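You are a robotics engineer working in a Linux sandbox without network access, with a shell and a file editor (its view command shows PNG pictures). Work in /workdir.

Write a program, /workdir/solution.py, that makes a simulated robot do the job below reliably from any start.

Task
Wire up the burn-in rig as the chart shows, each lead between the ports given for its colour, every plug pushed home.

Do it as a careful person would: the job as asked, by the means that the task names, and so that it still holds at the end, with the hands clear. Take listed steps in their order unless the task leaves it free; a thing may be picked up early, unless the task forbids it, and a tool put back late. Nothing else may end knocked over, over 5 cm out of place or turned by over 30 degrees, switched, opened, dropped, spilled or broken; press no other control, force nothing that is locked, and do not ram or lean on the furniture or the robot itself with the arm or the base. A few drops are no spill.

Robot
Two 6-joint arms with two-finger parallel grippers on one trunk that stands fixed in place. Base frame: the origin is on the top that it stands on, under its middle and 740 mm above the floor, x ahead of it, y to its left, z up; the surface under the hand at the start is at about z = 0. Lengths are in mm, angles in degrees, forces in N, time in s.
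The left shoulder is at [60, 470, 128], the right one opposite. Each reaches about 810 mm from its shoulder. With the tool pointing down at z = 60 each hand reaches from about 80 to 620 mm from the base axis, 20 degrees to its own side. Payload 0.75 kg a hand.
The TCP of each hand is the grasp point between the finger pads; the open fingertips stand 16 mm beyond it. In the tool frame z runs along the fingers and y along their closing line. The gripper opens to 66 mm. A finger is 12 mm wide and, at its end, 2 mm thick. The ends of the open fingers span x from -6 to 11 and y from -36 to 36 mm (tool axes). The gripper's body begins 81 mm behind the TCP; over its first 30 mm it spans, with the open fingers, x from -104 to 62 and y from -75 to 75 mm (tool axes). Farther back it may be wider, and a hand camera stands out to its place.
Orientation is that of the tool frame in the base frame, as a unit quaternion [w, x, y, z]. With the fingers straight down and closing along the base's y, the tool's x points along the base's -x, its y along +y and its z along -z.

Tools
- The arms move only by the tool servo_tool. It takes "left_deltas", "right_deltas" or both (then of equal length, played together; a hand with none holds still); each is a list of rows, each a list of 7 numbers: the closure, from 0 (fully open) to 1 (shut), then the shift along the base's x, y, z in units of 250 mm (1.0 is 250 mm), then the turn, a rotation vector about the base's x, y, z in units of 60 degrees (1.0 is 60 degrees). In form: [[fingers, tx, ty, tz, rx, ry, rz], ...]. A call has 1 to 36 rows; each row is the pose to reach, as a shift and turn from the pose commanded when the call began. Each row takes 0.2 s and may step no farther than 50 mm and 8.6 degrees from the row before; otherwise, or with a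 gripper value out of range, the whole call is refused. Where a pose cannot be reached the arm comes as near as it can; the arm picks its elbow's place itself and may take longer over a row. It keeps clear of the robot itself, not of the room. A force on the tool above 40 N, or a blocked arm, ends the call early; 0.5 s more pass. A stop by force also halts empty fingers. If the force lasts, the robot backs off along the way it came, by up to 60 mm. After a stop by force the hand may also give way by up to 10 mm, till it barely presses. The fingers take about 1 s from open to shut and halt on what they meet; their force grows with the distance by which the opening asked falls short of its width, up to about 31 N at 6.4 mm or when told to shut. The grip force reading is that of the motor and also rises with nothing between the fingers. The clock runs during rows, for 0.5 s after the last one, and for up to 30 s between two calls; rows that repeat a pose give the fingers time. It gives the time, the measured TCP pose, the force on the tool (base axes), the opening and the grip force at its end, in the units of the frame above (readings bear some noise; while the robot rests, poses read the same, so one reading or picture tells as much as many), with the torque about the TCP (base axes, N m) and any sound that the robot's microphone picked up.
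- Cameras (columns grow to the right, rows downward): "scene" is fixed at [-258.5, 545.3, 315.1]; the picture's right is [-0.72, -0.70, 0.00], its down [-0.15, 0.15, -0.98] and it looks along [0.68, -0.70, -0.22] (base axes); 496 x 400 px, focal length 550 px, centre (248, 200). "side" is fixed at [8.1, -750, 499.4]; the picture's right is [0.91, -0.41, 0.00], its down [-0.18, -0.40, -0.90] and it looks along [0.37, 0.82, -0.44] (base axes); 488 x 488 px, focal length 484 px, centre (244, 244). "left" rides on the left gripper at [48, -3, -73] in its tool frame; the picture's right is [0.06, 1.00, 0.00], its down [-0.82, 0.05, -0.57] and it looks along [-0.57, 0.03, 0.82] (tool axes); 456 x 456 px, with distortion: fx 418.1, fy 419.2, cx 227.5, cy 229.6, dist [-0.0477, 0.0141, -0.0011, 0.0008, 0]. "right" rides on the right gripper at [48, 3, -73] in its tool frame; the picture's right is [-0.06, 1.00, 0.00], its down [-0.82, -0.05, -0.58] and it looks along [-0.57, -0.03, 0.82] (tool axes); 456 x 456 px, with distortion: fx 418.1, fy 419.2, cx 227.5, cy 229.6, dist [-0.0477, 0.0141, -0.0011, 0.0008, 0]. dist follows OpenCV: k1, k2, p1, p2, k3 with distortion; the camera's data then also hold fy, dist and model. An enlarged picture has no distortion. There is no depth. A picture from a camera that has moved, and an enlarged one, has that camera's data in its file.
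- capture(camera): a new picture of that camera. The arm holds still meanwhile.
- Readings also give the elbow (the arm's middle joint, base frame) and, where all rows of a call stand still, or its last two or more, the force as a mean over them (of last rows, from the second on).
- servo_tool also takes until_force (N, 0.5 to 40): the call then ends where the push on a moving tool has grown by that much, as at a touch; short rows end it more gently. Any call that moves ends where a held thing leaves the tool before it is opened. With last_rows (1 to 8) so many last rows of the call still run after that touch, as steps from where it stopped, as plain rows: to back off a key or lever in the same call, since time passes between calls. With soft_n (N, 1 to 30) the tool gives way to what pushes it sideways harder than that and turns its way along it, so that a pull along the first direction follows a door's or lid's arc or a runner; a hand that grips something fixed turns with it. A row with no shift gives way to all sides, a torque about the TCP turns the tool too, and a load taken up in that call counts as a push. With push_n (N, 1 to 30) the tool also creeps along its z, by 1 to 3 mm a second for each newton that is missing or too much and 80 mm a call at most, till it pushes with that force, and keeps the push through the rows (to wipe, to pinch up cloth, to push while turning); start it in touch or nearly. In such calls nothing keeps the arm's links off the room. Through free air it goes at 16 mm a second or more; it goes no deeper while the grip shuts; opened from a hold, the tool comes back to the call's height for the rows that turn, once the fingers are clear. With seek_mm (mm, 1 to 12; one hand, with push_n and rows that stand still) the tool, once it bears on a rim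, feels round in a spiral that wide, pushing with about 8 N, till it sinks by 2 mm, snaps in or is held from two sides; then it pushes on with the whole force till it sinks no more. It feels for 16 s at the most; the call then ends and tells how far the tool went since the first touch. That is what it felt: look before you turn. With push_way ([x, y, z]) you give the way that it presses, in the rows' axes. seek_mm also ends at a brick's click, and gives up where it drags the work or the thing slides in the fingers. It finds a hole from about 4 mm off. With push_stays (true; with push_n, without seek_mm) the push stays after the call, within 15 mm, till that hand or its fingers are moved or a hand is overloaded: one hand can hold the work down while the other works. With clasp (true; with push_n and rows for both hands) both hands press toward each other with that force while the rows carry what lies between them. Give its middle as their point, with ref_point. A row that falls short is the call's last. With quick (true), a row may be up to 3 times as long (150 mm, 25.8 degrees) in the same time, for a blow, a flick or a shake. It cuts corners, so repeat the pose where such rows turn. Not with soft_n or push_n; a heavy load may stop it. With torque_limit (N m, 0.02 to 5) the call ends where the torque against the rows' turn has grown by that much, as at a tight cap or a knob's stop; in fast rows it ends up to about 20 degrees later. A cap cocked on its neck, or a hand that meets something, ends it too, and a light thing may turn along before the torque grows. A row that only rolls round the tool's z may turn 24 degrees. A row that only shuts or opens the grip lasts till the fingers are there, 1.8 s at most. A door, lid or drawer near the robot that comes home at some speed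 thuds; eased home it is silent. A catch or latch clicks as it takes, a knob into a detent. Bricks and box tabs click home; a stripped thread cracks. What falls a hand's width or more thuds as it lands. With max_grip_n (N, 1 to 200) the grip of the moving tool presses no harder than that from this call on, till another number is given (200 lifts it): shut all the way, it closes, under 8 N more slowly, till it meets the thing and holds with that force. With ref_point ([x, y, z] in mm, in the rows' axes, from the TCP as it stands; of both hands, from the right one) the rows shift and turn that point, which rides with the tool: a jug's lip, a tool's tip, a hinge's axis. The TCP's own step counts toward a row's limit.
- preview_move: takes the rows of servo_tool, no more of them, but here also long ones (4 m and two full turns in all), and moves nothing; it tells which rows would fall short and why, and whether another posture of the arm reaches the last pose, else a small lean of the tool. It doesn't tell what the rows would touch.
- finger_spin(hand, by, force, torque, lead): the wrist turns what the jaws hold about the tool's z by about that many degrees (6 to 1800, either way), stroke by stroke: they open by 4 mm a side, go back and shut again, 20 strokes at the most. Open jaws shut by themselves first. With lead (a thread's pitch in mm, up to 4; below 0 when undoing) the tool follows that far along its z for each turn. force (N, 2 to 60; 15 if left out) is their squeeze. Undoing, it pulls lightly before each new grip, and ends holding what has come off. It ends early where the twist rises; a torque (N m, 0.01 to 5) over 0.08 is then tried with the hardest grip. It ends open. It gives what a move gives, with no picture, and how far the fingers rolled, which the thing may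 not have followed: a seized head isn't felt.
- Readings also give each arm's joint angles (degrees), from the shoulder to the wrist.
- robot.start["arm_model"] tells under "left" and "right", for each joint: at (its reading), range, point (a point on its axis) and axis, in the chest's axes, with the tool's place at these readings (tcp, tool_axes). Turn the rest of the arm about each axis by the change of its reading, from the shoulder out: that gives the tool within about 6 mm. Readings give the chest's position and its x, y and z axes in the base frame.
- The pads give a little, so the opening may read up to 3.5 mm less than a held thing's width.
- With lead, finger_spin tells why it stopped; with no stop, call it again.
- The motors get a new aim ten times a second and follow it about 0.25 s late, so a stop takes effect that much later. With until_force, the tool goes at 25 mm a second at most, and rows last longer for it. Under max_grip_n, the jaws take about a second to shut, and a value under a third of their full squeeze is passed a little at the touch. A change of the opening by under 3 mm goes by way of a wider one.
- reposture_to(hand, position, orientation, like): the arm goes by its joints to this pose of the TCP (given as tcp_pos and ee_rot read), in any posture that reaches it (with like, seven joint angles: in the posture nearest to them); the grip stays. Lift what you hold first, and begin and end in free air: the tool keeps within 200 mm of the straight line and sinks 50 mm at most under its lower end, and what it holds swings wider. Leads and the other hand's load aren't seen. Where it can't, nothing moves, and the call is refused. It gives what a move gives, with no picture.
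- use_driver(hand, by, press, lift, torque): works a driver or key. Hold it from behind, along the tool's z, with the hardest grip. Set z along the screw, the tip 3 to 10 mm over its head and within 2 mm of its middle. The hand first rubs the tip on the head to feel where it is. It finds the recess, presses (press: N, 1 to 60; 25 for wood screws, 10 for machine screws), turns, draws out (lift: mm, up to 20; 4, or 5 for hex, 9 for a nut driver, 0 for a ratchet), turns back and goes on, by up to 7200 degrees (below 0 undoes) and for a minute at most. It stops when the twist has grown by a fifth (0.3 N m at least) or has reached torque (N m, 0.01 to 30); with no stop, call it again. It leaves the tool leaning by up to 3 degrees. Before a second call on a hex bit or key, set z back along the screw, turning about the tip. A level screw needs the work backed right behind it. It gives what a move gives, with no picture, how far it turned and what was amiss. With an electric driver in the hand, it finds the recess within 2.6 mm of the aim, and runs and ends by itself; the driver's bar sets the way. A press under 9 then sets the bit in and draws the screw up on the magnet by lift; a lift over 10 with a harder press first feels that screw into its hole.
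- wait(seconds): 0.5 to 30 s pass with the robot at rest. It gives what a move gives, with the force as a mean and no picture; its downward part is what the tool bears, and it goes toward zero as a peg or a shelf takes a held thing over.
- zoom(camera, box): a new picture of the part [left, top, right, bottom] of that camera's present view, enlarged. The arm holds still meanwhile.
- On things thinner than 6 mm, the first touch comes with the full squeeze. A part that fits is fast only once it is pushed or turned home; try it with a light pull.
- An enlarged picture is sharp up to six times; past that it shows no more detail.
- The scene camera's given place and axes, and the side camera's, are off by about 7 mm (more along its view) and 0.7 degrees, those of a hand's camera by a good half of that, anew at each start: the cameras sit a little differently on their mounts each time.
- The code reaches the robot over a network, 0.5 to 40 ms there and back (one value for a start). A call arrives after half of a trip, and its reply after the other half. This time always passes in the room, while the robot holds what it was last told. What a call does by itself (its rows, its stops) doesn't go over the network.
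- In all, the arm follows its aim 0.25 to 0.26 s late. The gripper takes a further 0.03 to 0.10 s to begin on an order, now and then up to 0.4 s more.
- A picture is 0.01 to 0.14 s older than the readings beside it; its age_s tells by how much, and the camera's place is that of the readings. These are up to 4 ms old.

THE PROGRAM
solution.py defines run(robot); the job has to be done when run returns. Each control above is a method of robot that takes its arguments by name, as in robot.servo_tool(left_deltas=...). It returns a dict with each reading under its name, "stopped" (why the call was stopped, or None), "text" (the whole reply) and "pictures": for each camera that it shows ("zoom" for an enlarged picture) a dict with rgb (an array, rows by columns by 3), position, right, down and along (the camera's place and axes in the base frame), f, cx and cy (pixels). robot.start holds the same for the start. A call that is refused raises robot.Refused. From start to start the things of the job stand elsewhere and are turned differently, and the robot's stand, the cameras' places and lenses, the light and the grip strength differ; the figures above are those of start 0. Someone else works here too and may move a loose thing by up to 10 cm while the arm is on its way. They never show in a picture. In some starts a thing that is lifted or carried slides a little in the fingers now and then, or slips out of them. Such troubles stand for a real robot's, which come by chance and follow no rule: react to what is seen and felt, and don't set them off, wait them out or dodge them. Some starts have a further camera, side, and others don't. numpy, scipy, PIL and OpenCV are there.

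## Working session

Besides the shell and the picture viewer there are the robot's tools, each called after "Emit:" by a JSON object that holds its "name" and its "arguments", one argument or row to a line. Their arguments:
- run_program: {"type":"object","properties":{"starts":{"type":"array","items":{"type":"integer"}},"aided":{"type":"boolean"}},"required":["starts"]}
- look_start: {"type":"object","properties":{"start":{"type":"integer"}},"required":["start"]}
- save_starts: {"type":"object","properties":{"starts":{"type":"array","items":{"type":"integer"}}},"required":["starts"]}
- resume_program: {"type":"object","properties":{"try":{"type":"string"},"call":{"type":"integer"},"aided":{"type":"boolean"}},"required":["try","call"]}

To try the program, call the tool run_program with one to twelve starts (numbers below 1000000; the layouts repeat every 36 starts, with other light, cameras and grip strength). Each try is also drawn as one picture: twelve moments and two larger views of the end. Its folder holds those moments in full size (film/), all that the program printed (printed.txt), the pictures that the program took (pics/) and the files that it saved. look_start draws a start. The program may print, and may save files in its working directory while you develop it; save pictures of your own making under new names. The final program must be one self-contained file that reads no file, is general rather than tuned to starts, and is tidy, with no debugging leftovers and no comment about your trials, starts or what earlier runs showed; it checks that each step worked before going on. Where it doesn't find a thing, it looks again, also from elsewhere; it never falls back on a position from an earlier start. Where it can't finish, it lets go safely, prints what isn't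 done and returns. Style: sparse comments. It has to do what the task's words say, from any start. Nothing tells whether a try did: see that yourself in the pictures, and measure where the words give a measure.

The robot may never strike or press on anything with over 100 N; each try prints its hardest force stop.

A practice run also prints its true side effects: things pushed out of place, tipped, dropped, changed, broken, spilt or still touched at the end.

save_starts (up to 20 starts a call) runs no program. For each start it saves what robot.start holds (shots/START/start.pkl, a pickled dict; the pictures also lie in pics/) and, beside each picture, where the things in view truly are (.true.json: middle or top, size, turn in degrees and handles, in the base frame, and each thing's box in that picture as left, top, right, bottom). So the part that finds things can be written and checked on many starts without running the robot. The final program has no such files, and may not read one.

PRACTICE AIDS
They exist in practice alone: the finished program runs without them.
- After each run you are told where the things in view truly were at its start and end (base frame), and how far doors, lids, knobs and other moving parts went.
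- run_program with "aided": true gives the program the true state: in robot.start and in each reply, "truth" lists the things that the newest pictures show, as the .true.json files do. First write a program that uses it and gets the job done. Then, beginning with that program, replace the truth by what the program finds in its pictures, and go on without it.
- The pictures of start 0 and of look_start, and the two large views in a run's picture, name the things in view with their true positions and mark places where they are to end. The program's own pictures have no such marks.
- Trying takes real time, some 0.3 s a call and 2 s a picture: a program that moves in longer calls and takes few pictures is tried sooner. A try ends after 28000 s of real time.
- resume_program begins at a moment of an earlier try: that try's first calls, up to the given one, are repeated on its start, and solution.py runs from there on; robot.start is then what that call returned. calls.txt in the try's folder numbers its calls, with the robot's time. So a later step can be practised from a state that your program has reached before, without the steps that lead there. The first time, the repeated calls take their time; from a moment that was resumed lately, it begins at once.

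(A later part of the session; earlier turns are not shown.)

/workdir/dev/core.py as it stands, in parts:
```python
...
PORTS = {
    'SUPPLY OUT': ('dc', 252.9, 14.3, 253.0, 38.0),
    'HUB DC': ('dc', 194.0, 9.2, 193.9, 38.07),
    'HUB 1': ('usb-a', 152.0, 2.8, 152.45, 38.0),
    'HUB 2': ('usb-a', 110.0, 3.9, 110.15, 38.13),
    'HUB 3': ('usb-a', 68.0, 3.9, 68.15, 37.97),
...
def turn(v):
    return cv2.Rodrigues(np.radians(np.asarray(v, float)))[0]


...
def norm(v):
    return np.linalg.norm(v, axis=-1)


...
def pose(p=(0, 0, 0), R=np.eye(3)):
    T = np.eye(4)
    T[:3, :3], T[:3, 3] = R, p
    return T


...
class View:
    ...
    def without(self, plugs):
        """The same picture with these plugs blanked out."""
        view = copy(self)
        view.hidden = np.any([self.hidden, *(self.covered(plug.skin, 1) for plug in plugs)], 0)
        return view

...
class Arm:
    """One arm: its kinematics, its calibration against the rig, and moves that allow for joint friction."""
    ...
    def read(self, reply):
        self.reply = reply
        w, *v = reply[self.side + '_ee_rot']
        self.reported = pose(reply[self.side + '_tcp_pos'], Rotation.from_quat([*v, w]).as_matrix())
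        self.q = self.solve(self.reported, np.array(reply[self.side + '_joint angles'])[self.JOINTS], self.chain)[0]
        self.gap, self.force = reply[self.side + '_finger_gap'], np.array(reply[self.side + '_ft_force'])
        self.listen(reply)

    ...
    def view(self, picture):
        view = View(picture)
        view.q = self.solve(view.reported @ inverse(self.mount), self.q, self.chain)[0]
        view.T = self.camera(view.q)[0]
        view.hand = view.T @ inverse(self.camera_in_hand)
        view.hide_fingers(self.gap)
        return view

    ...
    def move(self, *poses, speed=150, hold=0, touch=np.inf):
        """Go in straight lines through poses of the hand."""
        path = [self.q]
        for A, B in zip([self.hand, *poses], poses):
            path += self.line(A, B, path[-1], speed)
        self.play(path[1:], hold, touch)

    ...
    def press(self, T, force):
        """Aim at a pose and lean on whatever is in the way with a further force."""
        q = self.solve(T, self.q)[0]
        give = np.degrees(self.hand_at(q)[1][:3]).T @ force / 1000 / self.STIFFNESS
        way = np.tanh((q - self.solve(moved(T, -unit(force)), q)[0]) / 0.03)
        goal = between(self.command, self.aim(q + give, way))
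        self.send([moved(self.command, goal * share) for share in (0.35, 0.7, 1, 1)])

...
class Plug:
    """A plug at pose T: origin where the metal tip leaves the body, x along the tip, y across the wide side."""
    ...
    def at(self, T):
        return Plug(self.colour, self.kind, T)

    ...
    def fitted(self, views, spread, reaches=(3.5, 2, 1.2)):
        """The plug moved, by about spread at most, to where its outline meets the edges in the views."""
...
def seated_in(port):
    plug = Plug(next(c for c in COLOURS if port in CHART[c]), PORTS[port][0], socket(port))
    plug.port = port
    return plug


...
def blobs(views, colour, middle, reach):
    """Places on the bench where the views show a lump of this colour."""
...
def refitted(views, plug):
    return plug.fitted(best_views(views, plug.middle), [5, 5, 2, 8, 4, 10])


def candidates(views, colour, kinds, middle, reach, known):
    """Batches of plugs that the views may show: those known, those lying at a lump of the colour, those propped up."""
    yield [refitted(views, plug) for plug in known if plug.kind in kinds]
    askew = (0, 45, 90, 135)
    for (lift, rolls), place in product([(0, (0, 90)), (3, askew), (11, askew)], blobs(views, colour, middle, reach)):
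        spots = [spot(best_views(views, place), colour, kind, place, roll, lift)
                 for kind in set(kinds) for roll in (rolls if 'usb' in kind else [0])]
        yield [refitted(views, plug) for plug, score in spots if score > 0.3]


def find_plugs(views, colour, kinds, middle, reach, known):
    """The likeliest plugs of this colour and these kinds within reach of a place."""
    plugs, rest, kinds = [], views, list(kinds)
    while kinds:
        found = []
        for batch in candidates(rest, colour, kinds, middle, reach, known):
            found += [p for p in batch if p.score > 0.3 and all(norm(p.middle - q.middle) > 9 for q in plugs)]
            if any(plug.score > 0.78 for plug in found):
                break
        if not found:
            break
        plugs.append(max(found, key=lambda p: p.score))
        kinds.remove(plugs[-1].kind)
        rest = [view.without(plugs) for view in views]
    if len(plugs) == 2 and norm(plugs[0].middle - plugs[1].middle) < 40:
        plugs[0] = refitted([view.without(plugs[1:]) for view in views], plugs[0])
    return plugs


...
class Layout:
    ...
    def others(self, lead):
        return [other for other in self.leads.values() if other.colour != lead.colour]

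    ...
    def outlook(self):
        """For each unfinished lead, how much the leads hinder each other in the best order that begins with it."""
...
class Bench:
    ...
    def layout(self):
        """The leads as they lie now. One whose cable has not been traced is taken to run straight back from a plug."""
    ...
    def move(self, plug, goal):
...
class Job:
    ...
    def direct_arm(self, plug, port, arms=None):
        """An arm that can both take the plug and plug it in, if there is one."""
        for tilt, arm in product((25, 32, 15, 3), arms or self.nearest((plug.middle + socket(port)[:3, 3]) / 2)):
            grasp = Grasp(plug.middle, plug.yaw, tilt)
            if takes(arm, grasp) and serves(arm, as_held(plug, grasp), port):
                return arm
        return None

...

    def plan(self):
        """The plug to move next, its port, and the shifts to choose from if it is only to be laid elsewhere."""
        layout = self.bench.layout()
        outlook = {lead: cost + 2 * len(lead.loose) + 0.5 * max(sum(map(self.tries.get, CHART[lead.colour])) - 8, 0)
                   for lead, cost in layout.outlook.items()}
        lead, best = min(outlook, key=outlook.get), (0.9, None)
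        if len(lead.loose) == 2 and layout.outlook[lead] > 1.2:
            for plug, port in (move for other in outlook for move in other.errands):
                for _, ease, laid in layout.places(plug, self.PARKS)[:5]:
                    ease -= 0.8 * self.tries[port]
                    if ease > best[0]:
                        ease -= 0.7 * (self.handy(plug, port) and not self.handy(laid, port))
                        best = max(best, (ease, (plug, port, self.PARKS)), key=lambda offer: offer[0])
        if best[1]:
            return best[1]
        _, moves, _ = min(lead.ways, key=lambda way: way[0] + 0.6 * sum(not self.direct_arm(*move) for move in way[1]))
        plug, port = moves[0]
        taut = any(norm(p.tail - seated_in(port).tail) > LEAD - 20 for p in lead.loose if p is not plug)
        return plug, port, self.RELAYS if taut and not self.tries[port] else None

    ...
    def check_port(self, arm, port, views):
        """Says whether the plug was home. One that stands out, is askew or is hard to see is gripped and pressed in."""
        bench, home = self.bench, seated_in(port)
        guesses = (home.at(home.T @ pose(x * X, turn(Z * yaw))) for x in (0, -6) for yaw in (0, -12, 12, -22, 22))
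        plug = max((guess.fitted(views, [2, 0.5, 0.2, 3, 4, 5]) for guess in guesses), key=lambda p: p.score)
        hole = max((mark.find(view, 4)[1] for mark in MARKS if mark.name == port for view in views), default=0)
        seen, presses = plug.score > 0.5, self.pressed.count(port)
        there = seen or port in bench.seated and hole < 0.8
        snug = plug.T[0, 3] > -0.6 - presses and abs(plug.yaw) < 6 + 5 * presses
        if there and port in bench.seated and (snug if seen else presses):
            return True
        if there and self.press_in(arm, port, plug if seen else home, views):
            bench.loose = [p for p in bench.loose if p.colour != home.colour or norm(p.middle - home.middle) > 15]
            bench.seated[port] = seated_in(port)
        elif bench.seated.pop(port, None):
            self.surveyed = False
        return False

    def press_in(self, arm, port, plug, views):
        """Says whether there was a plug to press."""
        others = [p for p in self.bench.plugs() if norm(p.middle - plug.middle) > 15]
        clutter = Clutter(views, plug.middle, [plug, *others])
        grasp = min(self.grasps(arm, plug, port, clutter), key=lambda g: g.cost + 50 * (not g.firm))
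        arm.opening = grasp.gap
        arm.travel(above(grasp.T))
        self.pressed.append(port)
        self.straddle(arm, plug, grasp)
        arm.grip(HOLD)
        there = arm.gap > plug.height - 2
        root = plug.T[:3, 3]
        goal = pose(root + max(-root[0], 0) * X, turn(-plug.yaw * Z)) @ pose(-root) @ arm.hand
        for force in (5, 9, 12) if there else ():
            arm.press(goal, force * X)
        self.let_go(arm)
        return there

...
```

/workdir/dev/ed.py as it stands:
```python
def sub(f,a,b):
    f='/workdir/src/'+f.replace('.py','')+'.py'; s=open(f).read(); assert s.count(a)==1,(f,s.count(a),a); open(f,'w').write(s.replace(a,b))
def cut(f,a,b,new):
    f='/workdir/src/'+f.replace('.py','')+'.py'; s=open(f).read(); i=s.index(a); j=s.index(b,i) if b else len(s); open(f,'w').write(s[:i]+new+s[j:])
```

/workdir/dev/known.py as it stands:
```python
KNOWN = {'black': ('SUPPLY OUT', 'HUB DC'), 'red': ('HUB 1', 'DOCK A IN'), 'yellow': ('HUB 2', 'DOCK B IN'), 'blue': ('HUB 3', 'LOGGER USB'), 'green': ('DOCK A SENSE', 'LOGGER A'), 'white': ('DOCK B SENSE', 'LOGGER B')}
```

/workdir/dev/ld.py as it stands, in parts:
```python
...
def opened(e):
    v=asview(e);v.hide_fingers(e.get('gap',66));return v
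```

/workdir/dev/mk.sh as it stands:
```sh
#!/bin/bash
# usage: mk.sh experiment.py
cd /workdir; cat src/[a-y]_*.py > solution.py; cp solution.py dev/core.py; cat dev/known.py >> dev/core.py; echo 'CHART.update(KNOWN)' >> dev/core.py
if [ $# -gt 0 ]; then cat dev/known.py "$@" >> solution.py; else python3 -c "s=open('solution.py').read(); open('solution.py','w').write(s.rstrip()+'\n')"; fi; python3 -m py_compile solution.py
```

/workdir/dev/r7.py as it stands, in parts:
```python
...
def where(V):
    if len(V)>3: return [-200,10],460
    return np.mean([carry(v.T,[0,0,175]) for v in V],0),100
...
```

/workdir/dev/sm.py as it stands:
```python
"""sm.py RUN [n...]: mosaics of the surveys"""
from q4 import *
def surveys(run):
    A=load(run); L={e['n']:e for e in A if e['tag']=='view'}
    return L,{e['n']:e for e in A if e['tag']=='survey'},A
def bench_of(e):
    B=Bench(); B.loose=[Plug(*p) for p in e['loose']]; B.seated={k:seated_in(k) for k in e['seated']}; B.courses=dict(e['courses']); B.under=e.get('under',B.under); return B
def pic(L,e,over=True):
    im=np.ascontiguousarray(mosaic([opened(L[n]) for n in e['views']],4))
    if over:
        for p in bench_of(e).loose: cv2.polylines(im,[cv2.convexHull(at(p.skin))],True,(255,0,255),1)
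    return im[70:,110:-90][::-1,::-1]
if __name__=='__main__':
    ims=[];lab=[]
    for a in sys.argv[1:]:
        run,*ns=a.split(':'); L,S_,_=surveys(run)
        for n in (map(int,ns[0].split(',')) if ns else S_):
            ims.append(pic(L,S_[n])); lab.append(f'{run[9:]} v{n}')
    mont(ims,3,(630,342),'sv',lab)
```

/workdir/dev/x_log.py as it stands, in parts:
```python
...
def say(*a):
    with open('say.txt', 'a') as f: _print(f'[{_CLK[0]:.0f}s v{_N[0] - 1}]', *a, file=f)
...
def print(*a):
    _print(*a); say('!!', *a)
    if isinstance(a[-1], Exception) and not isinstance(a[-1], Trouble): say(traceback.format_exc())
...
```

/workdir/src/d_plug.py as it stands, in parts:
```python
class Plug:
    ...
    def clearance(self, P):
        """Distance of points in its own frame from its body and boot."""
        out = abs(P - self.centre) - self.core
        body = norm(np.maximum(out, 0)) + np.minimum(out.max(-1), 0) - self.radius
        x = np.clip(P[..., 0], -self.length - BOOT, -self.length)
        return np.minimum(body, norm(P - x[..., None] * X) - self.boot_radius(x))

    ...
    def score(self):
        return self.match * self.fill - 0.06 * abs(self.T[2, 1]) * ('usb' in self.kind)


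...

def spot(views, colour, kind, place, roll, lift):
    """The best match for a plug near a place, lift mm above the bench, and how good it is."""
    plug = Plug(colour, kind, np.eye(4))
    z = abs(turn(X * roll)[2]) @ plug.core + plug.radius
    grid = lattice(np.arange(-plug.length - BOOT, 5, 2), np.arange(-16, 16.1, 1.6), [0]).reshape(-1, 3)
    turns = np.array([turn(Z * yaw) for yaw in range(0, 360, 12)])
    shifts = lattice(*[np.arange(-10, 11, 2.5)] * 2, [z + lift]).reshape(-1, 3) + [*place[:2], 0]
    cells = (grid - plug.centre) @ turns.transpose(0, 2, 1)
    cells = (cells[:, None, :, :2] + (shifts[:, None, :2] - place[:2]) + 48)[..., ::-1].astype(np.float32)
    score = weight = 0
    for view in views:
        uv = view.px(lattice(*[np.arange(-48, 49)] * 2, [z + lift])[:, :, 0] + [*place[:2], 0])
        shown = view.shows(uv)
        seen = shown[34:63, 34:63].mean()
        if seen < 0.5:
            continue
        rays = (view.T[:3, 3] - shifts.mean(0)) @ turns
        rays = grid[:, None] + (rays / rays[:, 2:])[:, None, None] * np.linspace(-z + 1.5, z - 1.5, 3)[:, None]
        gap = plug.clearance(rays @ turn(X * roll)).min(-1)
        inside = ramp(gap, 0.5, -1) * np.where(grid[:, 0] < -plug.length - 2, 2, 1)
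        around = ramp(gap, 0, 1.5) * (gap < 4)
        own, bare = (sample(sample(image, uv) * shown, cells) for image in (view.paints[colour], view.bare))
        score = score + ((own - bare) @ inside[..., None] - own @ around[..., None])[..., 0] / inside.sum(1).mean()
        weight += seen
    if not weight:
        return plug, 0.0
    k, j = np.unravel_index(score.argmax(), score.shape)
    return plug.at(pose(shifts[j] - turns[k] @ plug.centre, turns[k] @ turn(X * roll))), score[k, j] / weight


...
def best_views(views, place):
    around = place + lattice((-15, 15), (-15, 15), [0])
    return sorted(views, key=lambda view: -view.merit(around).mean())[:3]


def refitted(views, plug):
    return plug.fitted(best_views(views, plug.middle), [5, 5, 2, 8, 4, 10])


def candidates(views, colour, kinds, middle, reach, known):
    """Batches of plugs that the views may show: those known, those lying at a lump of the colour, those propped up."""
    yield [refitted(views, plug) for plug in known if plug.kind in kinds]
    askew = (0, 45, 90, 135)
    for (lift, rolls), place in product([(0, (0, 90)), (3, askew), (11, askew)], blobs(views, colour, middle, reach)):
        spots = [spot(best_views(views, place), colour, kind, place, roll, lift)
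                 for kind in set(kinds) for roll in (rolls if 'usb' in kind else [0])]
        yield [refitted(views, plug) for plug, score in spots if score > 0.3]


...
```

```bash
cd /workdir/dev; cat > w2.py <<'EOF'
from sm import *
import time
L,S_,A=surveys('032_start295644')
seated=[seated_in(p) for p in PORTS if p!='LOGGER USB']
ims=[];lab=[]
for ns in ([247,248,249],[264,265,266],[278,279,280],[292,293,294]):
    V=[opened(L[n]).without(seated) for n in ns]
    place=np.array([-116,-96,13.])
    print(ns,'blobs',blobs(V,'blue',place,100).round().tolist())
    t=time.time()
    got=[p for b in candidates(V,'blue',['usb-c'],place,100,[]) for p in b]
    def sh(p): return f"{p.middle.round(1)} y{p.yaw:.0f} r{np.degrees(np.arctan2(p.T[2,1],p.T[2,2])):.0f} p{np.degrees(np.arcsin(p.T[2,0])):.0f} m{p.match:.2f} f{p.fill:.2f}"
    print(' now',len(got),round(time.time()-t,1),[sh(p) for p in sorted(got,key=lambda p:-p.score)[:2]])
    t=time.time(); P=Plug('blue','usb-c',np.eye(4)); fits=[]
    for yaw,pitch,roll in product((-40,-20,0),(20,40),(0,45,90,135)):
        R=turn(Z*yaw)@turn(Y*pitch)@turn(X*roll)
        fits.append(P.at(pose(place-R@P.centre,R)).fitted(V,[5,5,5,10,10,10]))
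    best=max(fits,key=lambda p:p.score); best=best.fitted(V,[5,5,5,10,10,10])
    print(' true',round(time.time()-t,1),sh(best))
EOF
python3 w2.py; cat ../src/e_clutter.py
```

```text
[247, 248, 249] blobs [[-116.0, -98.0, 5.0]]
 now 0 1.0 []
 true 0.4 [-121.7  -95.3   14.6] y-19 r86 p-37 m0.88 f0.57
[264, 265, 266] blobs [[-116.0, -94.0, 5.0], [-138.0, 4.0, 5.0]]
 now 1 1.4 ['[-119.9  -92.4   10.6] y-57 r51 p4 m0.39 f0.76']
 true 0.3 [-121.4  -95.2   14.2] y-17 r94 p-39 m0.73 f1.00
[278, 279, 280] blobs [[-120.0, -97.0, 5.0]]
 now 0 1.0 []
 true 0.3 [-121.9  -95.3   14.3] y-18 r88 p-37 m0.79 f0.90
[292, 293, 294] blobs [[-116.0, -98.0, 5.0]]
 now 0 1.0 []
 true 0.4 [-121.7  -95.3   14.5] y-19 r86 p-38 m0.87 f0.55
def cable_points(views, colour, grid, pixels, plugs):
    """The points of the grid that lie in the middle of a cable of this colour in the views."""
    values = []
    for view, uv in zip(views, pixels):
        scale = norm(view.T[:3, 3] - grid.mean(0)) / view.f[0]
        others = np.max([p for c, p in view.paints.items() if c != colour], 0) > 0.5
        blind = view.hidden.copy()
        blind[[0, -1]] = blind[:, [0, -1]] = True
        for plug in plugs:
            if plug.colour == colour:
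                blind |= view.covered(plug.skin, 1.2 / scale)
        own = (view.paints[colour] > 0.5) & ~blind & ~others
        inside, outside = (cv2.distanceTransform(m.astype(np.uint8), cv2.DIST_L2, 5) * scale for m in (own, ~own))
        blind |= cv2.dilate((inside > 5).astype(np.uint8), np.ones([int(11 / scale)] * 2)) > 0
        value = np.clip(cv2.GaussianBlur(np.minimum(inside - outside, 1.8), (0, 0), 0.8) + 0.3, -4, 2)
        values.append(sample(np.where(blind, 0, np.where(others, np.maximum(value, -0.3), value)), uv))
    values = np.array(values)
    kept = np.flatnonzero((values.sum(0) > 2.4 + 0.2 * len(views)) & ((values > 1.2).sum(0) >= 2))
    score, votes = values[:, kept].sum(0), values[:, kept] > 0.5
    wins = np.zeros(len(kept))
    for view, uv, vote in zip(views, pixels, votes):
        best = np.zeros(view.grey.shape, np.float32)
        at = tuple(np.rint(uv[kept][vote]).astype(int).T[::-1])
        np.maximum.at(best, at, score[vote])
        wins[vote] += score[vote] > 0.87 * cv2.dilate(best, np.ones((5, 5)))[at]
    points = grid[kept[wins >= np.maximum(2, votes.sum(0) - 1)]]
    tree = KDTree(points)
    count, pieces = connected_components(tree.sparse_distance_matrix(tree, 3))
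    spans = np.array([norm(np.ptp(points[pieces == k], axis=0)) for k in range(count)])
    return points[spans[pieces] > 9]


def above(T):
    """Where a hand comes down from to this pose."""
    return moved(T, -24 * T[:3, 2] + 12 * Z)


class Grasp:
    """Where the hand goes to take hold of something, how wide it opens, and how much speaks against it.

    The fingers come down run mm ahead of the place and slide to it; they draw what they hold back before they lift it.
    """

    def __init__(self, place, yaw, tilt, low=1.0, gap=25.0, run=0, firm=True):
        R = attitude(tilt, yaw)
        pad = np.array([*place[:2], low + (TIP_BACK - TIP_FRONT) / 2 * abs(R[2, 0])])
        self.T = pose(pad - R @ [(TIP_FRONT + TIP_BACK) / 2, 0, TIP_Z], R)
        self.yaw, self.tilt, self.low, self.gap, self.run = yaw, tilt, low, gap, run
        self.firm, self.back, self.harm, self.cost = firm, 0, 0, 0

    def hindrance(self, points, radii, weights):
        """For each point, how badly the fingers would meet it: from brushing it aside to catching it."""
        x, y, z = ((points - self.T[:3, 3]) @ self.T[:3, :3]).T
        depth = np.maximum(TIP_Z - z, 0)
        beside = np.maximum(TIP_FRONT - x, x - TIP_BACK) - WIDENING * depth
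        met = ramp(np.maximum(beside - 0.7, z - TIP_Z) - radii, 0.5, -1.2)
        out = abs(y) - self.gap / 2
        caught = ramp(out + 2 * (radii == 0), 1.8, 0)
        return met * (weights * ramp(out - THICKENING * depth - radii, 1.5, -2) + 5 * caught)


class Clutter:
    """What lies around a place: points along the cables' middles, and the plugs."""

    def __init__(self, views, middle, plugs, reach=70):
        self.plugs = plugs
        grid = lattice(np.arange(middle[0] - reach, min(middle[0] + reach, -12)),
                       np.arange(middle[1] - reach, middle[1] + reach), np.arange(CABLE, 34)).reshape(-1, 3)
        pixels = [view.px(grid).astype(np.float32) for view in views]
        cables = [cable_points(views, colour, grid, pixels, plugs) for colour in COLOURS]
        colours, points = np.repeat(COLOURS, [len(c) for c in cables]), np.vstack(cables)
        real = np.ones(len(points), bool)
        for plug in plugs:
            local = carry(inverse(plug.T), points)
            real &= plug.clearance(local) > np.where(colours == plug.colour, 1.4, 0.3)
            metal = norm(np.maximum(abs(local - X * plug.tip / 2) - np.r_[plug.tip, HOLES[plug.kind]] / 2, 0))
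            real &= ~np.isin(colours, ['black', 'white']) | (metal > 0.5)
        self.colours, self.points = colours[real], points[real]

    def obstacles(self, plug):
        """The points near a plug that are not its own, their radii, and how bad it is to brush them."""
        local = carry(inverse(plug.T), self.points)
        behind = -local[:, 0] - plug.length
        own = (self.colours == plug.colour) & (behind > -1) & (abs(local[:, 1]) < 5 + 0.25 * behind)
        parts = [(self.points[~own], CABLE, 0.8)]
        parts += [(p.skin, *((1, 12) if p.port else (0, 1.5))) for p in self.plugs if p is not plug]
        table = np.vstack([np.c_[points, np.tile(rest, (len(points), 1))] for points, *rest in parts])
        table = table[abs((table[:, :3] - plug.middle) @ turn(Z * plug.yaw)[:, 1]) < 36]
        return table[:, :3], table[:, 3], table[:, 4]

    def grasps(self, plug):
        """Ways to take the plug, the best first: firmly by its body or, just to shift it, by its boot or its top."""
        points, radii, weights = self.obstacles(plug)
        width, height = plug.breadth, plug.width + plug.height - plug.breadth
        ahead, across, _ = axes = turn(Z * plug.yaw).T
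        x, y, z = axes @ (points - plug.T[:3, 3]).T
        on_top = (abs(y) < width / 2 + 1) & (x < plug.tip + 1) & (z > 1.5)
        solid = radii < CABLE
        low = solid | (points[:, 2] < plug.middle[2] - 0.5)
        tilts, boot = (3, 10) if plug.on_edge else (25, 15, 32, 3), -plug.length / 2 - 9
        spots = [*product((0, -5, 5), (0, 1.8, 3.3), [0]), *product([0], [0], (-45, -35, -26, -18, 18, 26, 35)),
                 (boot, 0, 0)]
        found = []

        def rate(grasp, stages, cost):
            harm = np.max([count * grasp.hindrance(points - at * ahead, radii, weights) for at, count in stages], 0)
            grasp.harm = np.sort(np.r_[0, 0, 0, harm])[-3:].mean()
            grasp.cost = grasp.harm + cost + 0.012 * abs(grasp.tilt - tilts[0])
            found.append(grasp)

        for tilt, flip, (along, high, run), *sides in product(tilts, (0, 180), spots, *[(6, 4, 2.5, 1)] * 2):
            place = carry(plug.T, plug.centre + along * X) + across * (sides[0] - sides[1]) / 2
            grasp = Grasp(place, plug.yaw + flip, tilt, max(place[2] - height / 2 - 0.5, 0) + 0.8 + high,
                          (width if along > boot else 5) + sum(sides), run, firm=along > boot)
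            stages = [(run, 1), *((run * share, low) for share in (0, 0.33, 0.67) if run)]
            if grasp.firm and (run < 0 or (on_top & (x > along - plug.length / 2)).any() or plug.T[0, 3] > -plug.tip):
                grasp.back = plug.length / 2 - along + plug.tip + 4
                stages += [(-grasp.back * share, solid) for share in (0.5, 1)]
            rate(grasp, stages, flip / 120 + 0.06 * abs(along) + (0.12 + 0.008 * tilt) * high + 0.6 * (run != 0)
                 + 0.035 * sum((6 - side) ** 2 for side in sides) + (abs(run) + grasp.back) / 80)
        for tilt, yaw, along in product((25, 15, 32, 3, -12), range(-80, 81, 20), (0, -8, 8)):
            place = carry(plug.T, plug.centre + along * X)
            rate(Grasp(place, yaw, tilt, place[2] + height / 2, HOLD, firm=False), [(0, 1)], 2.2 + 0.06 * abs(along))
        return sorted(found, key=lambda g: g.cost)
```

```bash
cd /workdir; for d in runs/02[1-5]_* runs/032_*; do [ -f $d/say.txt ] || continue; n=${d##*start}; echo "$((n % 36)) $(basename $d) T=$(tail -n1 $d/calls.txt | cut -d' ' -f2) edge=$(grep -c 'PLAN.*EDGE' $d/say.txt) miss=$(grep -c 'missing' $d/say.txt) $(grep -m1 ' under' $d/say.txt | sed 's/^[^u]*under//')"; done | sort -n | cut -c1-170; sed -n 47,49p solution.py
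```

```text
0 024_start144 T=1144.8 edge=0 miss=0 
0 032_start464868 T=1402.8 edge=0 miss=0 
1 024_start145 T=1220.9 edge=0 miss=0  blu<whi:1/1
2 022_start2 T=1310.0 edge=0 miss=0  bla<yel:1/1 yel<bla:1/1 gre<red:-1/1
3 023_start111 T=1622.8 edge=0 miss=1  bla<yel:0/2 yel<bla:0/2
3 024_start147 T=1493.4 edge=0 miss=0  bla<yel:0/2 yel<bla:0/2
4 022_start4 T=1051.0 edge=0 miss=0 
5 024_start149 T=1178.6 edge=0 miss=0 
6 022_start6 T=998.5 edge=0 miss=0  bla<yel:0/2 gre<red:1/1
6 032_start542670 T=1459.8 edge=0 miss=0  bla<yel:0/2 gre<red:-1/1
7 024_start151 T=1043.5 edge=0 miss=0  yel<bla:1/1
8 022_start8 T=1274.5 edge=0 miss=0  bla<yel:0/2 red<blu:1/1 red<gre:-1/1 blu<red:1/1
9 024_start153 T=1213.1 edge=0 miss=0  blu<red:0/2
10 023_start118 T=1199.5 edge=0 miss=0  blu<red:0/2
11 022_start11 T=1059.9 edge=0 miss=0  gre<red:0/2
12 022_start12 T=1191.3 edge=0 miss=1  red<gre:0/2 blu<whi:2/2 whi<blu:2/2
12 032_start295644 T=1784.9 edge=3 miss=9  red<gre:0/2 blu<whi:2/2 whi<blu:2/2
13 023_start121 T=1199.5 edge=0 miss=0  bla<gre:0/2 red<gre:0/2
13 024_start157 T=1095.8 edge=0 miss=0  bla<gre:0/2 red<gre:0/2
14 024_start158 T=1158.1 edge=0 miss=0 
16 022_start16 T=1106.3 edge=0 miss=0  bla<gre:0/2 blu<whi:0/2
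18 022_start18 T=1078.5 edge=0 miss=0  red<whi:1/1 blu<red:1/3 whi<red:1/1
18 032_start68742 T=1539.8 edge=0 miss=0  red<whi:-1/1 blu<red:1/3 whi<red:-1/1
19 022_start19 T=1066.8 edge=0 miss=0  bla<yel:-1/1 red<blu:-1/3
20 023_start128 T=1322.3 edge=0 miss=0  bla<yel:1/1 yel<bla:1/1 blu<red:0/2
20 024_start164 T=1294.3 edge=0 miss=0  bla<yel:1/1 yel<bla:1/1 blu<red:0/2
22 022_start22 T=993.4 edge=0 miss=0  bla<gre:0/2 red<gre:-1/1 gre<red:-1/1
23 022_start23 T=1119.0 edge=0 miss=0  red<gre:-1/1 gre<red:-1/1
24 032_start959352 T=1711.2 edge=0 miss=0  bla<yel:1/1 gre<yel:-1/1
25 022_start25 T=1596.4 edge=0 miss=1  red<blu:1/3 blu<red:1/1 gre<bla:0/2
26 023_start134 T=1262.7 edge=0 miss=0  gre<bla:0/2
27 023_start135 T=1302.8 edge=0 miss=0  bla<yel:1/1
28 023_start136 T=1222.2 edge=0 miss=0  red<gre:0/2 yel<bla:0/2
28 024_start172 T=1179.7 edge=0 miss=0  red<gre:0/2 yel<bla:0/2
30 023_start138 T=1500.2 edge=0 miss=0  bla<yel:1/1 bla<gre:1/1 yel<bla:1/1 yel<gre:1/1 gre<yel:1/1
30 032_start162930 T=1638.0 edge=0 miss=0  bla<yel:1/1 bla<gre:-1/1 yel<bla:1/1 yel<gre:-1/1 gre<yel:-1/1
31 023_start139 T=1123.2 edge=0 miss=0  bla<gre:-1/1 blu<whi:0/2 gre<bla:-1/1
33 023_start141 T=1128.4 edge=0 miss=0  bla<yel:0/2 yel<bla:0/2
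33 024_start177 T=1185.9 edge=0 miss=0  bla<yel:0/2 yel<bla:0/2
34 023_start142 T=930.3 edge=0 miss=0  yel<bla:0/2
34 024_start178 T=973.8 edge=0 miss=0  yel<bla:0/2
35 023_start143 T=1169.0 edge=0 miss=0  bla<yel:1/3 yel<bla:1/1
# length of the boot behind a plug; radius and length of a cable
BOOT, CABLE, LEAD = 12.0, 1.75, 370.0
# box: grey of its case, grey of its print
```

```bash
cd /workdir; python3 - <<'EOF'
import glob,collections
T=collections.defaultdict(list)
for d in sorted(glob.glob('runs/02[67]_*')+glob.glob('runs/03[01]_*')):
    n=int(d.split('start')[-1]); t=float(open(d+'/calls.txt').read().strip().split('\n')[-1].split()[1]); k=len(open(d+'/printed.txt').read().strip().splitlines())
    T[n%36].append(f'{t:.0f}'+'*'*k)
print('; '.join(f'{k}: {" ".join(v)}' for k,v in sorted(T.items())))
EOF
nproc; df -h /workdir | tail -1; du -sh runs
```

```text
0: 1014 1042; 1: 1223; 2: 1242*; 3: 1548*; 4: 1210; 5: 1235; 6: 1074; 7: 1047; 8: 1300; 9: 1193 1120; 10: 1108; 11: 1081; 12: 1258; 13: 1133 1114; 14: 1248*; 15: 1018 1226*; 16: 1371; 17: 949 997; 18: 1410*; 19: 1176 1072; 20: 1181 1267*; 21: 1160 1262; 22: 1016; 23: 1107; 24: 1127 1124; 25: 1346 1231*; 26: 1230; 27: 1107; 28: 1126; 29: 2026** 1192; 30: 1539*; 31: 1141; 32: 1393 1659; 33: 1223; 34: 876; 35: 1234
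2
/dev/vda        252G   22G   60G  28% /
21G	runs
```

```bash
cd /workdir; rm -rf old/src_b; cp -r src old/src_b; cd dev; cat ed.py; python3 - <<'EOF'
def sub(f,a,b):
    p='/workdir/src/'+f; s=open(p).read(); assert s.count(a)==1,(f,a,s.count(a)); open(p,'w').write(s.replace(a,b))
sub('d_plug.py','''def spot(views, colour, kind, place, roll, lift):
    """The best match for a plug near a place, lift mm above the bench, and how good it is."""
    plug = Plug(colour, kind, np.eye(4))
    z = abs(turn(X * roll)[2]) @ plug.core + plug.radius
''','''def spot(views, colour, kind, place, lean, lift):
    """The best match for a plug that leans like this near a place, lift mm above the bench, and how good it is."""
    plug = Plug(colour, kind, pose(np.zeros(3), lean))
    z, rise = abs(lean[2]) @ plug.core + plug.radius, (plug.tail - plug.middle)[2]
    levels = np.linspace(min(1.5 - z, rise), max(z - 1.5, rise), 3 + int(abs(rise) / 2.5))
''')
sub('d_plug.py','''[:, None, None] * np.linspace(-z + 1.5, z - 1.5, 3)[:, None]
        gap = plug.clearance(rays @ turn(X * roll)).min(-1)
''','''[:, None, None] * levels[:, None]
        gap = plug.clearance((rays - plug.centre) @ lean + plug.centre).min(-1)
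''')
sub('d_plug.py','''    return plug.at(pose(shifts[j] - turns[k] @ plug.centre, turns[k] @ turn(X * roll))), score[k, j] / weight
''','''    return plug.at(pose(shifts[j] - turns[k] @ plug.middle, turns[k] @ lean)), score[k, j] / weight
''')
sub('d_plug.py','''    return plug.fitted(best_views(views, plug.middle), [5, 5, 2, 8, 4, 10])
''','''    steep = abs(plug.T[2, 0]) > 0.4
    return plug.fitted(best_views(views, plug.middle), [5, 5, 5, 10, 10, 10] if steep else [5, 5, 2, 8, 4, 10])
''')
sub('d_plug.py','''    """Batches of plugs that the views may show: those known, those lying at a lump of the colour, those propped up."""
''','''    """Batches of plugs that the views may show: those known, then lying, propped up or hanging at lumps of colour."""
''')
sub('d_plug.py','''    for (lift, rolls), place in product([(0, (0, 90)), (3, askew), (11, askew)], blobs(views, colour, middle, reach)):
        spots = [spot(best_views(views, place), colour, kind, place, roll, lift)
''','''    stances = (0, 0, (0, 90)), (3, 0, askew), (11, 0, askew), (3, 32, askew), (5, 55, askew), (6, -30, askew)
    for (lift, dip, rolls), place in product(stances, blobs(views, colour, middle, reach)):
        spots = [spot(best_views(views, place), colour, kind, place, turn(Y * dip) @ turn(X * roll), lift)
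''')
EOF
./mk.sh; cd /workdir/dev; sed -i 's/\[292,293,294\]/[292,293,294],[234,235,236],[309,310,311],[323,324,325],[337,338,339]/' w2.py; python3 w2.py
```

```text
def sub(f,a,b):
    f='/workdir/src/'+f.replace('.py','')+'.py'; s=open(f).read(); assert s.count(a)==1,(f,s.count(a),a); open(f,'w').write(s.replace(a,b))
def cut(f,a,b,new):
    f='/workdir/src/'+f.replace('.py','')+'.py'; s=open(f).read(); i=s.index(a); j=s.index(b,i) if b else len(s); open(f,'w').write(s[:i]+new+s[j:])
[247, 248, 249] blobs [[-116.0, -98.0, 5.0]]
 now 6 3.6 ['[-121.5  -95.3   14.8] y-19 r85 p-40 m0.83 f0.81', '[-121.8  -95.2   14.7] y161 r94 p37 m0.77 f0.68']
 true 0.5 [-121.7  -95.3   14.6] y-19 r86 p-37 m0.88 f0.57
[264, 265, 266] blobs [[-116.0, -94.0, 5.0], [-138.0, 4.0, 5.0]]
 now 7 5.5 ['[-121.4  -95.2   14.2] y-17 r94 p-39 m0.73 f1.00', '[-121.5  -95.2   14.3] y-16 r104 p-40 m0.69 f0.98']
 true 0.4 [-121.4  -95.2   14.2] y-17 r94 p-39 m0.73 f1.00
[278, 279, 280] blobs [[-120.0, -97.0, 5.0]]
 now 3 3.8 ['[-121.9  -95.3   14.4] y-18 r89 p-37 m0.79 f0.90', '[-121.8  -95.2   14.3] y-17 r98 p-36 m0.71 f0.91']
 true 0.8 [-121.9  -95.3   14.3] y-18 r88 p-37 m0.79 f0.90
[292, 293, 294] blobs [[-116.0, -98.0, 5.0]]
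 now 7 3.9 ['[-121.7  -95.3   14.6] y-19 r86 p-39 m0.88 f0.65', '[-121.7  -95.3   14.5] y161 r94 p38 m0.77 f0.68']
 true 0.4 [-121.7  -95.3   14.5] y-19 r86 p-38 m0.87 f0.55
[234, 235, 236] blobs [[-114.0, -100.0, 5.0]]
 now 13 4.0 ['[-119.   -97.2   13.5] y-4 r113 p-33 m0.99 f1.00', '[-119.   -97.2   13.5] y-4 r113 p-33 m0.99 f1.00']
 true 0.5 [-119.   -97.2   13.5] y-4 r113 p-33 m0.99 f1.00
[309, 310, 311] blobs [[-116.0, -94.0, 5.0], [-138.0, 4.0, 5.0]]
 now 6 5.2 ['[-121.3  -95.1   13.6] y-17 r93 p-39 m0.74 f0.98', '[-121.5  -95.    13.9] y163 r85 p39 m0.59 f0.85']
 true 0.4 [-121.3  -95.    13.6] y-17 r94 p-39 m0.75 f0.97
[323, 324, 325] blobs [[-120.0, -97.0, 5.0]]
 now 4 3.3 ['[-121.9  -95.3   14.6] y-18 r88 p-37 m0.78 f0.88', '[-121.8  -95.2   14.5] y-17 r99 p-36 m0.67 f0.90']
 true 0.4 [-122.   -95.3   14.7] y-18 r87 p-37 m0.79 f0.88
[337, 338, 339] blobs [[-116.0, -98.0, 5.0]]
 now 5 3.9 ['[-121.3  -95.4   15.6] y-20 r83 p-46 m0.72 f0.96', '[-122.   -95.3   14.6] y162 r94 p37 m0.77 f0.67']
 true 0.4 [-122.   -95.3   14.6] y-18 r86 p-37 m0.87 f0.56
```

```bash
cd /workdir/dev; python3 - <<'EOF'
from ed import *
cut('d_plug','def candidates(','    if len(plugs) == 2 and','''def likeliest(views, colour, kinds, middle, reach, known, taken):
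    """The best match, if any, among the known plugs, else among plugs lying, propped or hanging at lumps of colour."""
    def fits(plugs):
        plugs = (refitted(views, plug) for plug in plugs)
        return [p for p in plugs if p.score > 0.3 and all(norm(p.middle - q.middle) > 9 for q in taken)]

    found, askew = fits(p for p in known if p.kind in kinds), (0, 45, 90, 135)
    stances = (0, 0, (0, 90)), (3, 0, askew), (11, 0, askew), (3, 32, askew), (5, 55, askew), (6, -30, askew)
    places = [] if any(p.score > 0.78 for p in found) else blobs(views, colour, middle, reach)
    for (lift, dip, rolls), place in product(stances, places):
        if any(p.score > (0.55 if dip else 0.78) for p in found):
            break
        spots = [spot(best_views(views, place), colour, kind, place, turn(Y * dip) @ turn(X * roll), lift)
                 for kind in set(kinds) for roll in (rolls if 'usb' in kind else [0])]
        found += fits(plug for plug, score in spots if score > 0.3)
    return max(found, key=lambda p: p.score, default=None)


def find_plugs(views, colour, kinds, middle, reach, known):
    """The likeliest plugs of this colour and these kinds within reach of a place."""
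    plugs, rest, kinds = [], views, list(kinds)
    while kinds and (plug := likeliest(rest, colour, kinds, middle, reach, known, plugs)):
        plugs.append(plug)
        kinds.remove(plug.kind)
        rest = [view.without(plugs) for view in views]
''')
sub('g_job','''        _, moves, _ = min(lead.ways, key=lambda way: way[0] + 0.6 * sum(not self.direct_arm(*move) for move in way[1]))
        plug, port = moves[0]
''','''        plug, port = self.first_move(layout, lead)
''')
sub('g_job','''    def plan(self):
''','''    def first_move(self, layout, lead):
        """Which plug goes in first, and where. A linked lead may draw into a knot, so its longer move comes last."""
        def cost(strain, moves, _):
            plug, port = moves[0]
            return (strain + 0.6 * sum(not self.direct_arm(*move) for move in moves)
                    + links * norm(plug.middle - seated_in(port).middle) / 150)

        links = sum(abs(layout.under[lead.colour, o.colour][0]) for o in layout.others(lead) if not o.loose)
        return min(lead.ways, key=lambda way: cost(*way))[1][0]

    def plan(self):
''')
sub('g_job','''        snug = plug.T[0, 3] > -0.6 - presses and abs(plug.yaw) < 6 + 5 * presses
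''','''        snug = plug.T[0, 3] > -0.6 - presses and abs(plug.T[1:3, 0]).max() < 0.105 + 0.03 * presses ** 2
''')
sub('g_job','''        root = plug.T[:3, 3]
        goal = pose(root + max(-root[0], 0) * X, turn(-plug.yaw * Z)) @ pose(-root) @ arm.hand
        for force in (5, 9, 12) if there else ():
            arm.press(goal, force * X)
''','''        if there:
            root, straighten = plug.T[:3, 3], turn(np.degrees(np.cross(plug.T[:3, 0], X)))
            goal = pose(root + max(-root[0], 0) * X, straighten) @ pose(-root) @ arm.hand
            arm.move(goal, speed=8, touch=0)
            for force in (5, 9, 12):
                arm.press(goal, force * X)
''')
EOF
./mk.sh; cd /workdir/dev; cat > w3.py <<'EOF'
from sm import *
import glob
def brief(p): return f"{p.colour[:3]}{p.kind[-1]}({p.middle[0]:.0f},{p.middle[1]:.0f},{p.yaw:.0f})"
for d in sorted(glob.glob('/workdir/runs/02[2-4]_*')+glob.glob('/workdir/runs/032_*')):
    run=d.split('/')[-1]
    try: L,S_,A=surveys(run)
    except Exception as e: continue
    J=Job.__new__(Job); J.arms=[]
    for a in next(e for e in A if e['tag']=='arms')['arms']:
        arm=Arm.__new__(Arm); arm.__dict__.update(a); J.arms.append(arm)
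    for n,e in S_.items():
        B=bench_of(e)
        if not B.loose: continue
        lay=B.layout(); lead=min(lay.outlook,key=lambda l:lay.outlook[l]+2*len(l.loose))
        links=sum(abs(lay.under[lead.colour,o.colour][0]) for o in lay.others(lead) if not o.loose)
        if links and len(lead.loose)==2:
            old=min(lead.ways,key=lambda way: way[0]+0.6*sum(not J.direct_arm(*m) for m in way[1]))[1][0]
            new=J.first_move(lay,lead)
            print(run,n,'links',links,brief(old[0]),old[1],'' if old==new else f'-> {brief(new[0])} {new[1]}',[round(float(w[0]),1) for w in lead.ways])
EOF
python3 w3.py
```

```text
022_start11 173 links 1.0 blua(-79,-98,9) HUB 3 -> bluc(-70,-143,9) LOGGER USB [0.0, 0.0]
022_start12 154 links 1.0 reda(-50,64,6) HUB 1  [0.0, 0.0]
022_start12 173 links 2.0 blua(-140,-110,58) HUB 3 -> bluc(-124,-113,61) LOGGER USB [0.0, 0.0]
022_start16 52 links 1.0 blua(-120,-148,4) HUB 3 -> bluc(-115,-191,7) LOGGER USB [0.0, 0.0]
022_start16 87 links 1.0 reda(-98,-64,-3) HUB 1  [0.0, 5.0]
022_start16 100 links 1.0 reda(-98,-64,-3) HUB 1  [0.0, 5.0]
022_start16 135 links 1.0 grek(-99,60,-21) LOGGER A  [0.7, 2.5, 2.6, 5.0]
022_start18 113 links 1.0 reda(-139,-29,19) HUB 1  [0.0, 2.5]
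022_start19 108 links 1.0 reda(-97,-26,-21) HUB 1  [0.0, 2.3]
022_start2 110 links 1.0 grek(-47,-25,-43) LOGGER A  [0.1, 2.5, 2.5, 6.6]
022_start2 225 links 1.0 blua(-66,-91,-14) HUB 3 -> bluc(-74,-137,-11) LOGGER USB [0.0, 0.0]
022_start22 75 links 1.0 grek(-135,-27,-27) LOGGER A  [0.1, 1.2, 2.5, 2.5]
022_start22 130 links 1.0 blac(-85,165,22) SUPPLY OUT  [0.0, 2.5, 2.5, 5.0]
022_start23 121 links 1.0 grek(-65,-32,-30) LOGGER A  [0.2, 1.5, 2.5, 2.5]
022_start25 65 links 1.0 blua(-74,-78,-77) HUB 3 -> bluc(-102,-167,-52) LOGGER USB [0.0, 0.0]
022_start25 94 links 1.0 blua(-87,-148,-64) HUB 3 -> bluc(-111,-150,-63) LOGGER USB [0.0, 0.0]
022_start25 177 links 1.0 blua(-71,-122,-82) HUB 3 -> bluc(-101,-141,-68) LOGGER USB [0.0, 0.0]
022_start25 196 links 2.0 grek(-87,-19,-17) LOGGER A  [0.0, 1.6, 2.5, 2.5]
022_start25 209 links 2.0 grek(-88,-18,-16) LOGGER A  [0.2, 1.7, 2.5, 2.5]
022_start25 231 links 1.0 yelc(-46,120,-9) DOCK B IN  [0.8, 6.6]
022_start25 244 links 1.0 yelc(-46,118,-12) DOCK B IN  [1.3, 6.7]
022_start4 119 links 1.0 reda(-110,-19,23) HUB 1  [0.0, 5.0]
022_start4 132 links 2.0 reda(-129,100,48) HUB 1  [0.0, 0.0]
022_start4 154 links 1.0 blua(-92,-148,10) HUB 3 -> bluc(-58,-173,18) LOGGER USB [0.0, 0.0]
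022_start6 147 links 3.0 reda(-155,33,32) HUB 1 -> redc(-107,-78,10) DOCK A IN [0.0, 0.8]
022_start6 160 links 3.0 reda(-154,88,48) HUB 1 -> redc(-107,-78,7) DOCK A IN [0.0, 0.0]
022_start8 151 links 2.0 reda(-109,-28,11) HUB 1  [0.0, 5.0]
022_start8 164 links 2.0 reda(-196,76,86) HUB 1 -> redc(-31,-73,33) DOCK A IN [0.0, 0.0]
023_start111 79 links 1.0 grek(-126,6,-27) LOGGER A  [0.0, 2.4, 2.5, 2.5]
023_start111 155 links 1.0 yelc(-46,161,-74) DOCK B IN  [1.4, 5.0]
023_start111 168 links 1.0 yelc(-49,148,-72) DOCK B IN  [1.4, 5.2]
023_start111 181 links 1.0 yelc(-58,145,-77) DOCK B IN  [1.4, 5.2]
023_start111 194 links 1.0 yelc(-51,120,-66) DOCK B IN  [1.4, 6.1]
023_start111 207 links 2.0 yela(-18,295,-12) HUB 2  [0.0, 1.4]
023_start111 240 links 1.0 blua(-146,-114,20) HUB 3 -> bluc(-128,-157,21) LOGGER USB [0.0, 0.0]
023_start118 141 links 1.0 grek(-160,28,-33) LOGGER A  [0.8, 2.5, 2.5, 5.0]
023_start118 154 links 1.0 grek(-163,31,-28) LOGGER A  [0.4, 2.5, 2.6, 5.0]
023_start121 82 links 1.0 grek(-96,6,6) LOGGER A  [0.0, 2.2, 2.5, 2.5]
023_start121 95 links 1.0 grek(-96,6,6) LOGGER A  [0.0, 2.2, 2.5, 2.5]
023_start134 127 links 1.0 reda(-85,-6,5) HUB 1  [0.0, 2.1]
023_start135 130 links 1.0 grek(-78,-47,-50) LOGGER A  [0.2, 0.7, 2.5, 2.5]
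023_start136 98 links 1.0 grek(-135,74,20) DOCK A SENSE  [0.0, 0.2, 2.5, 2.5]
023_start136 146 links 1.0 yela(-131,264,18) HUB 2  [0.0, 1.0]
023_start136 159 links 1.0 yela(-132,266,19) HUB 2  [0.0, 1.1]
023_start136 181 links 1.0 blua(-119,-101,8) HUB 3 -> bluc(-87,-128,15) LOGGER USB [0.0, 0.0]
023_start138 160 links 1.0 yela(-140,205,69) HUB 2  [0.0, 0.0]
023_start138 179 links 1.0 yelc(-114,127,82) DOCK B IN  [0.0, 0.4]
023_start138 192 links 1.0 yelc(-96,161,83) DOCK B IN  [0.0, 5.0]
023_start138 211 links 1.0 blac(-69,66,-22) SUPPLY OUT  [0.0, 2.5, 2.5, 5.0]
023_start138 224 links 1.0 blac(-96,156,46) SUPPLY OUT  [0.0, 2.5, 2.5, 5.0]
023_start138 243 links 2.0 reda(-97,-11,-1) HUB 1  [0.0, 2.0]
023_start139 105 links 1.0 grek(-65,44,-11) LOGGER A -> grek(-65,44,-11) DOCK A SENSE [1.5, 2.5, 2.5, 5.0]
023_start139 118 links 1.0 grek(-69,174,13) DOCK A SENSE  [0.7, 1.5, 2.5, 2.5]
023_start139 138 links 1.0 blua(-71,-89,6) HUB 3 -> bluc(-65,-135,4) LOGGER USB [0.0, 0.0]
023_start142 145 links 2.0 reda(-131,35,6) HUB 1  [0.0, 0.3]
023_start143 121 links 1.0 yelc(-87,268,23) DOCK B IN  [1.2, 5.0]
023_start143 134 links 1.0 yela(-98,287,31) HUB 2  [0.0, 1.2]
023_start143 153 links 1.0 blua(-130,-91,6) HUB 3 -> bluc(-108,-162,0) LOGGER USB [0.0, 0.0]
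024_start145 136 links 1.0 blua(-105,-145,-10) HUB 3 -> bluc(-111,-191,-9) LOGGER USB [0.0, 0.0]
024_start145 158 links 1.0 grek(-110,50,11) LOGGER A  [0.2, 2.5, 2.5, 5.0]
024_start145 180 links 1.0 yelc(-67,220,17) DOCK B IN  [1.1, 5.0]
024_start145 193 links 1.0 yela(-91,280,20) HUB 2  [0.6, 1.1]
024_start147 83 links 1.0 grek(-126,6,-27) LOGGER A  [0.0, 2.4, 2.5, 2.5]
024_start147 169 links 2.0 blac(-195,-2,-113) SUPPLY OUT  [0.0, 2.5, 2.5, 5.0]
024_start147 200 links 1.0 blua(-146,-114,21) HUB 3 -> bluc(-127,-157,20) LOGGER USB [0.0, 0.0]
024_start149 141 links 1.0 grek(-65,-41,-40) LOGGER A  [0.1, 1.0, 2.5, 2.5]
024_start151 169 links 1.0 yelc(-105,168,3) DOCK B IN  [0.5, 5.0]
024_start153 90 links 1.0 grek(-149,101,5) LOGGER A  [1.1, 2.5, 3.3, 5.0]
024_start157 75 links 1.0 grek(-96,6,5) LOGGER A  [0.0, 2.3, 2.5, 2.5]
024_start157 154 links 1.0 reda(-178,119,42) HUB 1 -> redc(-137,-71,-16) DOCK A IN [0.0, 0.0]
024_start158 93 links 1.0 reda(-130,-56,7) HUB 1  [0.0, 5.0]
024_start158 106 links 1.0 reda(-130,26,24) HUB 1  [0.0, 0.9]
024_start158 160 links 1.0 yelc(-86,242,-27) DOCK B IN  [1.5, 5.0]
024_start158 173 links 1.0 yela(-54,286,18) HUB 2  [0.0, 1.1]
024_start172 90 links 1.0 grek(-135,74,20) DOCK A SENSE  [0.0, 0.2, 2.5, 2.5]
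024_start172 138 links 1.0 yela(-132,264,18) HUB 2  [0.0, 1.0]
024_start172 173 links 1.0 blua(-119,-99,9) HUB 3 -> bluc(-86,-129,14) LOGGER USB [0.0, 0.0]
024_start178 113 links 1.0 reda(-133,-31,-0) HUB 1  [0.0, 2.3]
024_start178 148 links 3.0 reda(-132,32,6) HUB 1  [0.0, 0.4]
032_start162930 129 links 1.0 yela(-144,194,72) HUB 2  [0.0, 0.0]
032_start162930 142 links 1.0 yela(-144,191,70) HUB 2 -> yelc(-63,29,62) DOCK B IN [0.0, 0.0]
032_start162930 164 links 1.0 blac(-88,85,4) SUPPLY OUT  [0.0, 2.5, 2.5, 5.0]
032_start162930 177 links 1.0 blac(-88,84,13) SUPPLY OUT  [0.0, 2.5, 2.5, 5.0]
032_start162930 199 links 1.0 reda(-94,-12,-7) HUB 1  [0.0, 2.0]
032_start295644 184 links 2.0 blua(-138,-111,54) HUB 3 -> bluc(-120,-113,67) LOGGER USB [0.0, 0.0]
032_start464868 109 links 1.0 grek(-109,55,31) LOGGER A  [0.2, 2.5, 2.5, 5.0]
032_start542670 163 links 3.0 reda(-152,31,28) HUB 1 -> redc(-107,-80,9) DOCK A IN [0.0, 0.8]
032_start542670 176 links 3.0 reda(-149,85,46) HUB 1 -> redc(-107,-79,5) DOCK A IN [0.0, 0.0]
032_start68742 101 links 1.0 reda(-135,-30,15) HUB 1  [0.0, 2.5]
```

```bash
cd /workdir/dev; python3 - <<'EOF'
from ed import *
cut('g_job','    def first_move(','    def plan(','''    def first_move(self, layout, lead):
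        """Which plug goes in first, and where. A woven lead may draw into a knot, so its longer move comes last."""
        def cost(strain, moves, _):
            plug, port = moves[0]
            return (strain + 0.6 * sum(not self.direct_arm(*move) for move in moves)
                    + woven * norm(plug.middle - seated_in(port).middle) / 75)

        woven = any(abs(layout.under[lead.colour, o.colour][0]) > 1 for o in layout.others(lead) if not o.loose)
        return min(lead.ways, key=lambda way: cost(*way))[1][0]

''')
EOF
cat > x_ab.py <<'EOF'

_fm = Job.first_move
def _first(s, layout, lead):
    if int(s.robot.start['pictures']['left']['rgb'].astype(np.int64).sum()) % 3:
        return _fm(s, layout, lead)
    if lead.colour == 'blue': say('OLD ORDER')
    return min(lead.ways, key=lambda way: way[0] + 0.6 * sum(not s.direct_arm(*m) for m in way[1]))[1][0]
Job.first_move = _first
EOF
./mk.sh dev/x_log.py dev/x_ab.py; cd /workdir/dev; python3 w3.py | grep -- '->'; python3 -c "
import random
random.seed(77)
print([36*random.randrange(1000,27000)+12 for k in range(9)])"
```

```text
022_start12 173 links 2.0 blua(-140,-110,58) HUB 3 -> bluc(-124,-113,61) LOGGER USB [0.0, 0.0]
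032_start295644 184 links 2.0 blua(-138,-111,54) HUB 3 -> bluc(-120,-113,67) LOGGER USB [0.0, 0.0]
[334128, 420456, 268752, 319692, 263820, 171732, 380820, 597792, 694128]
```

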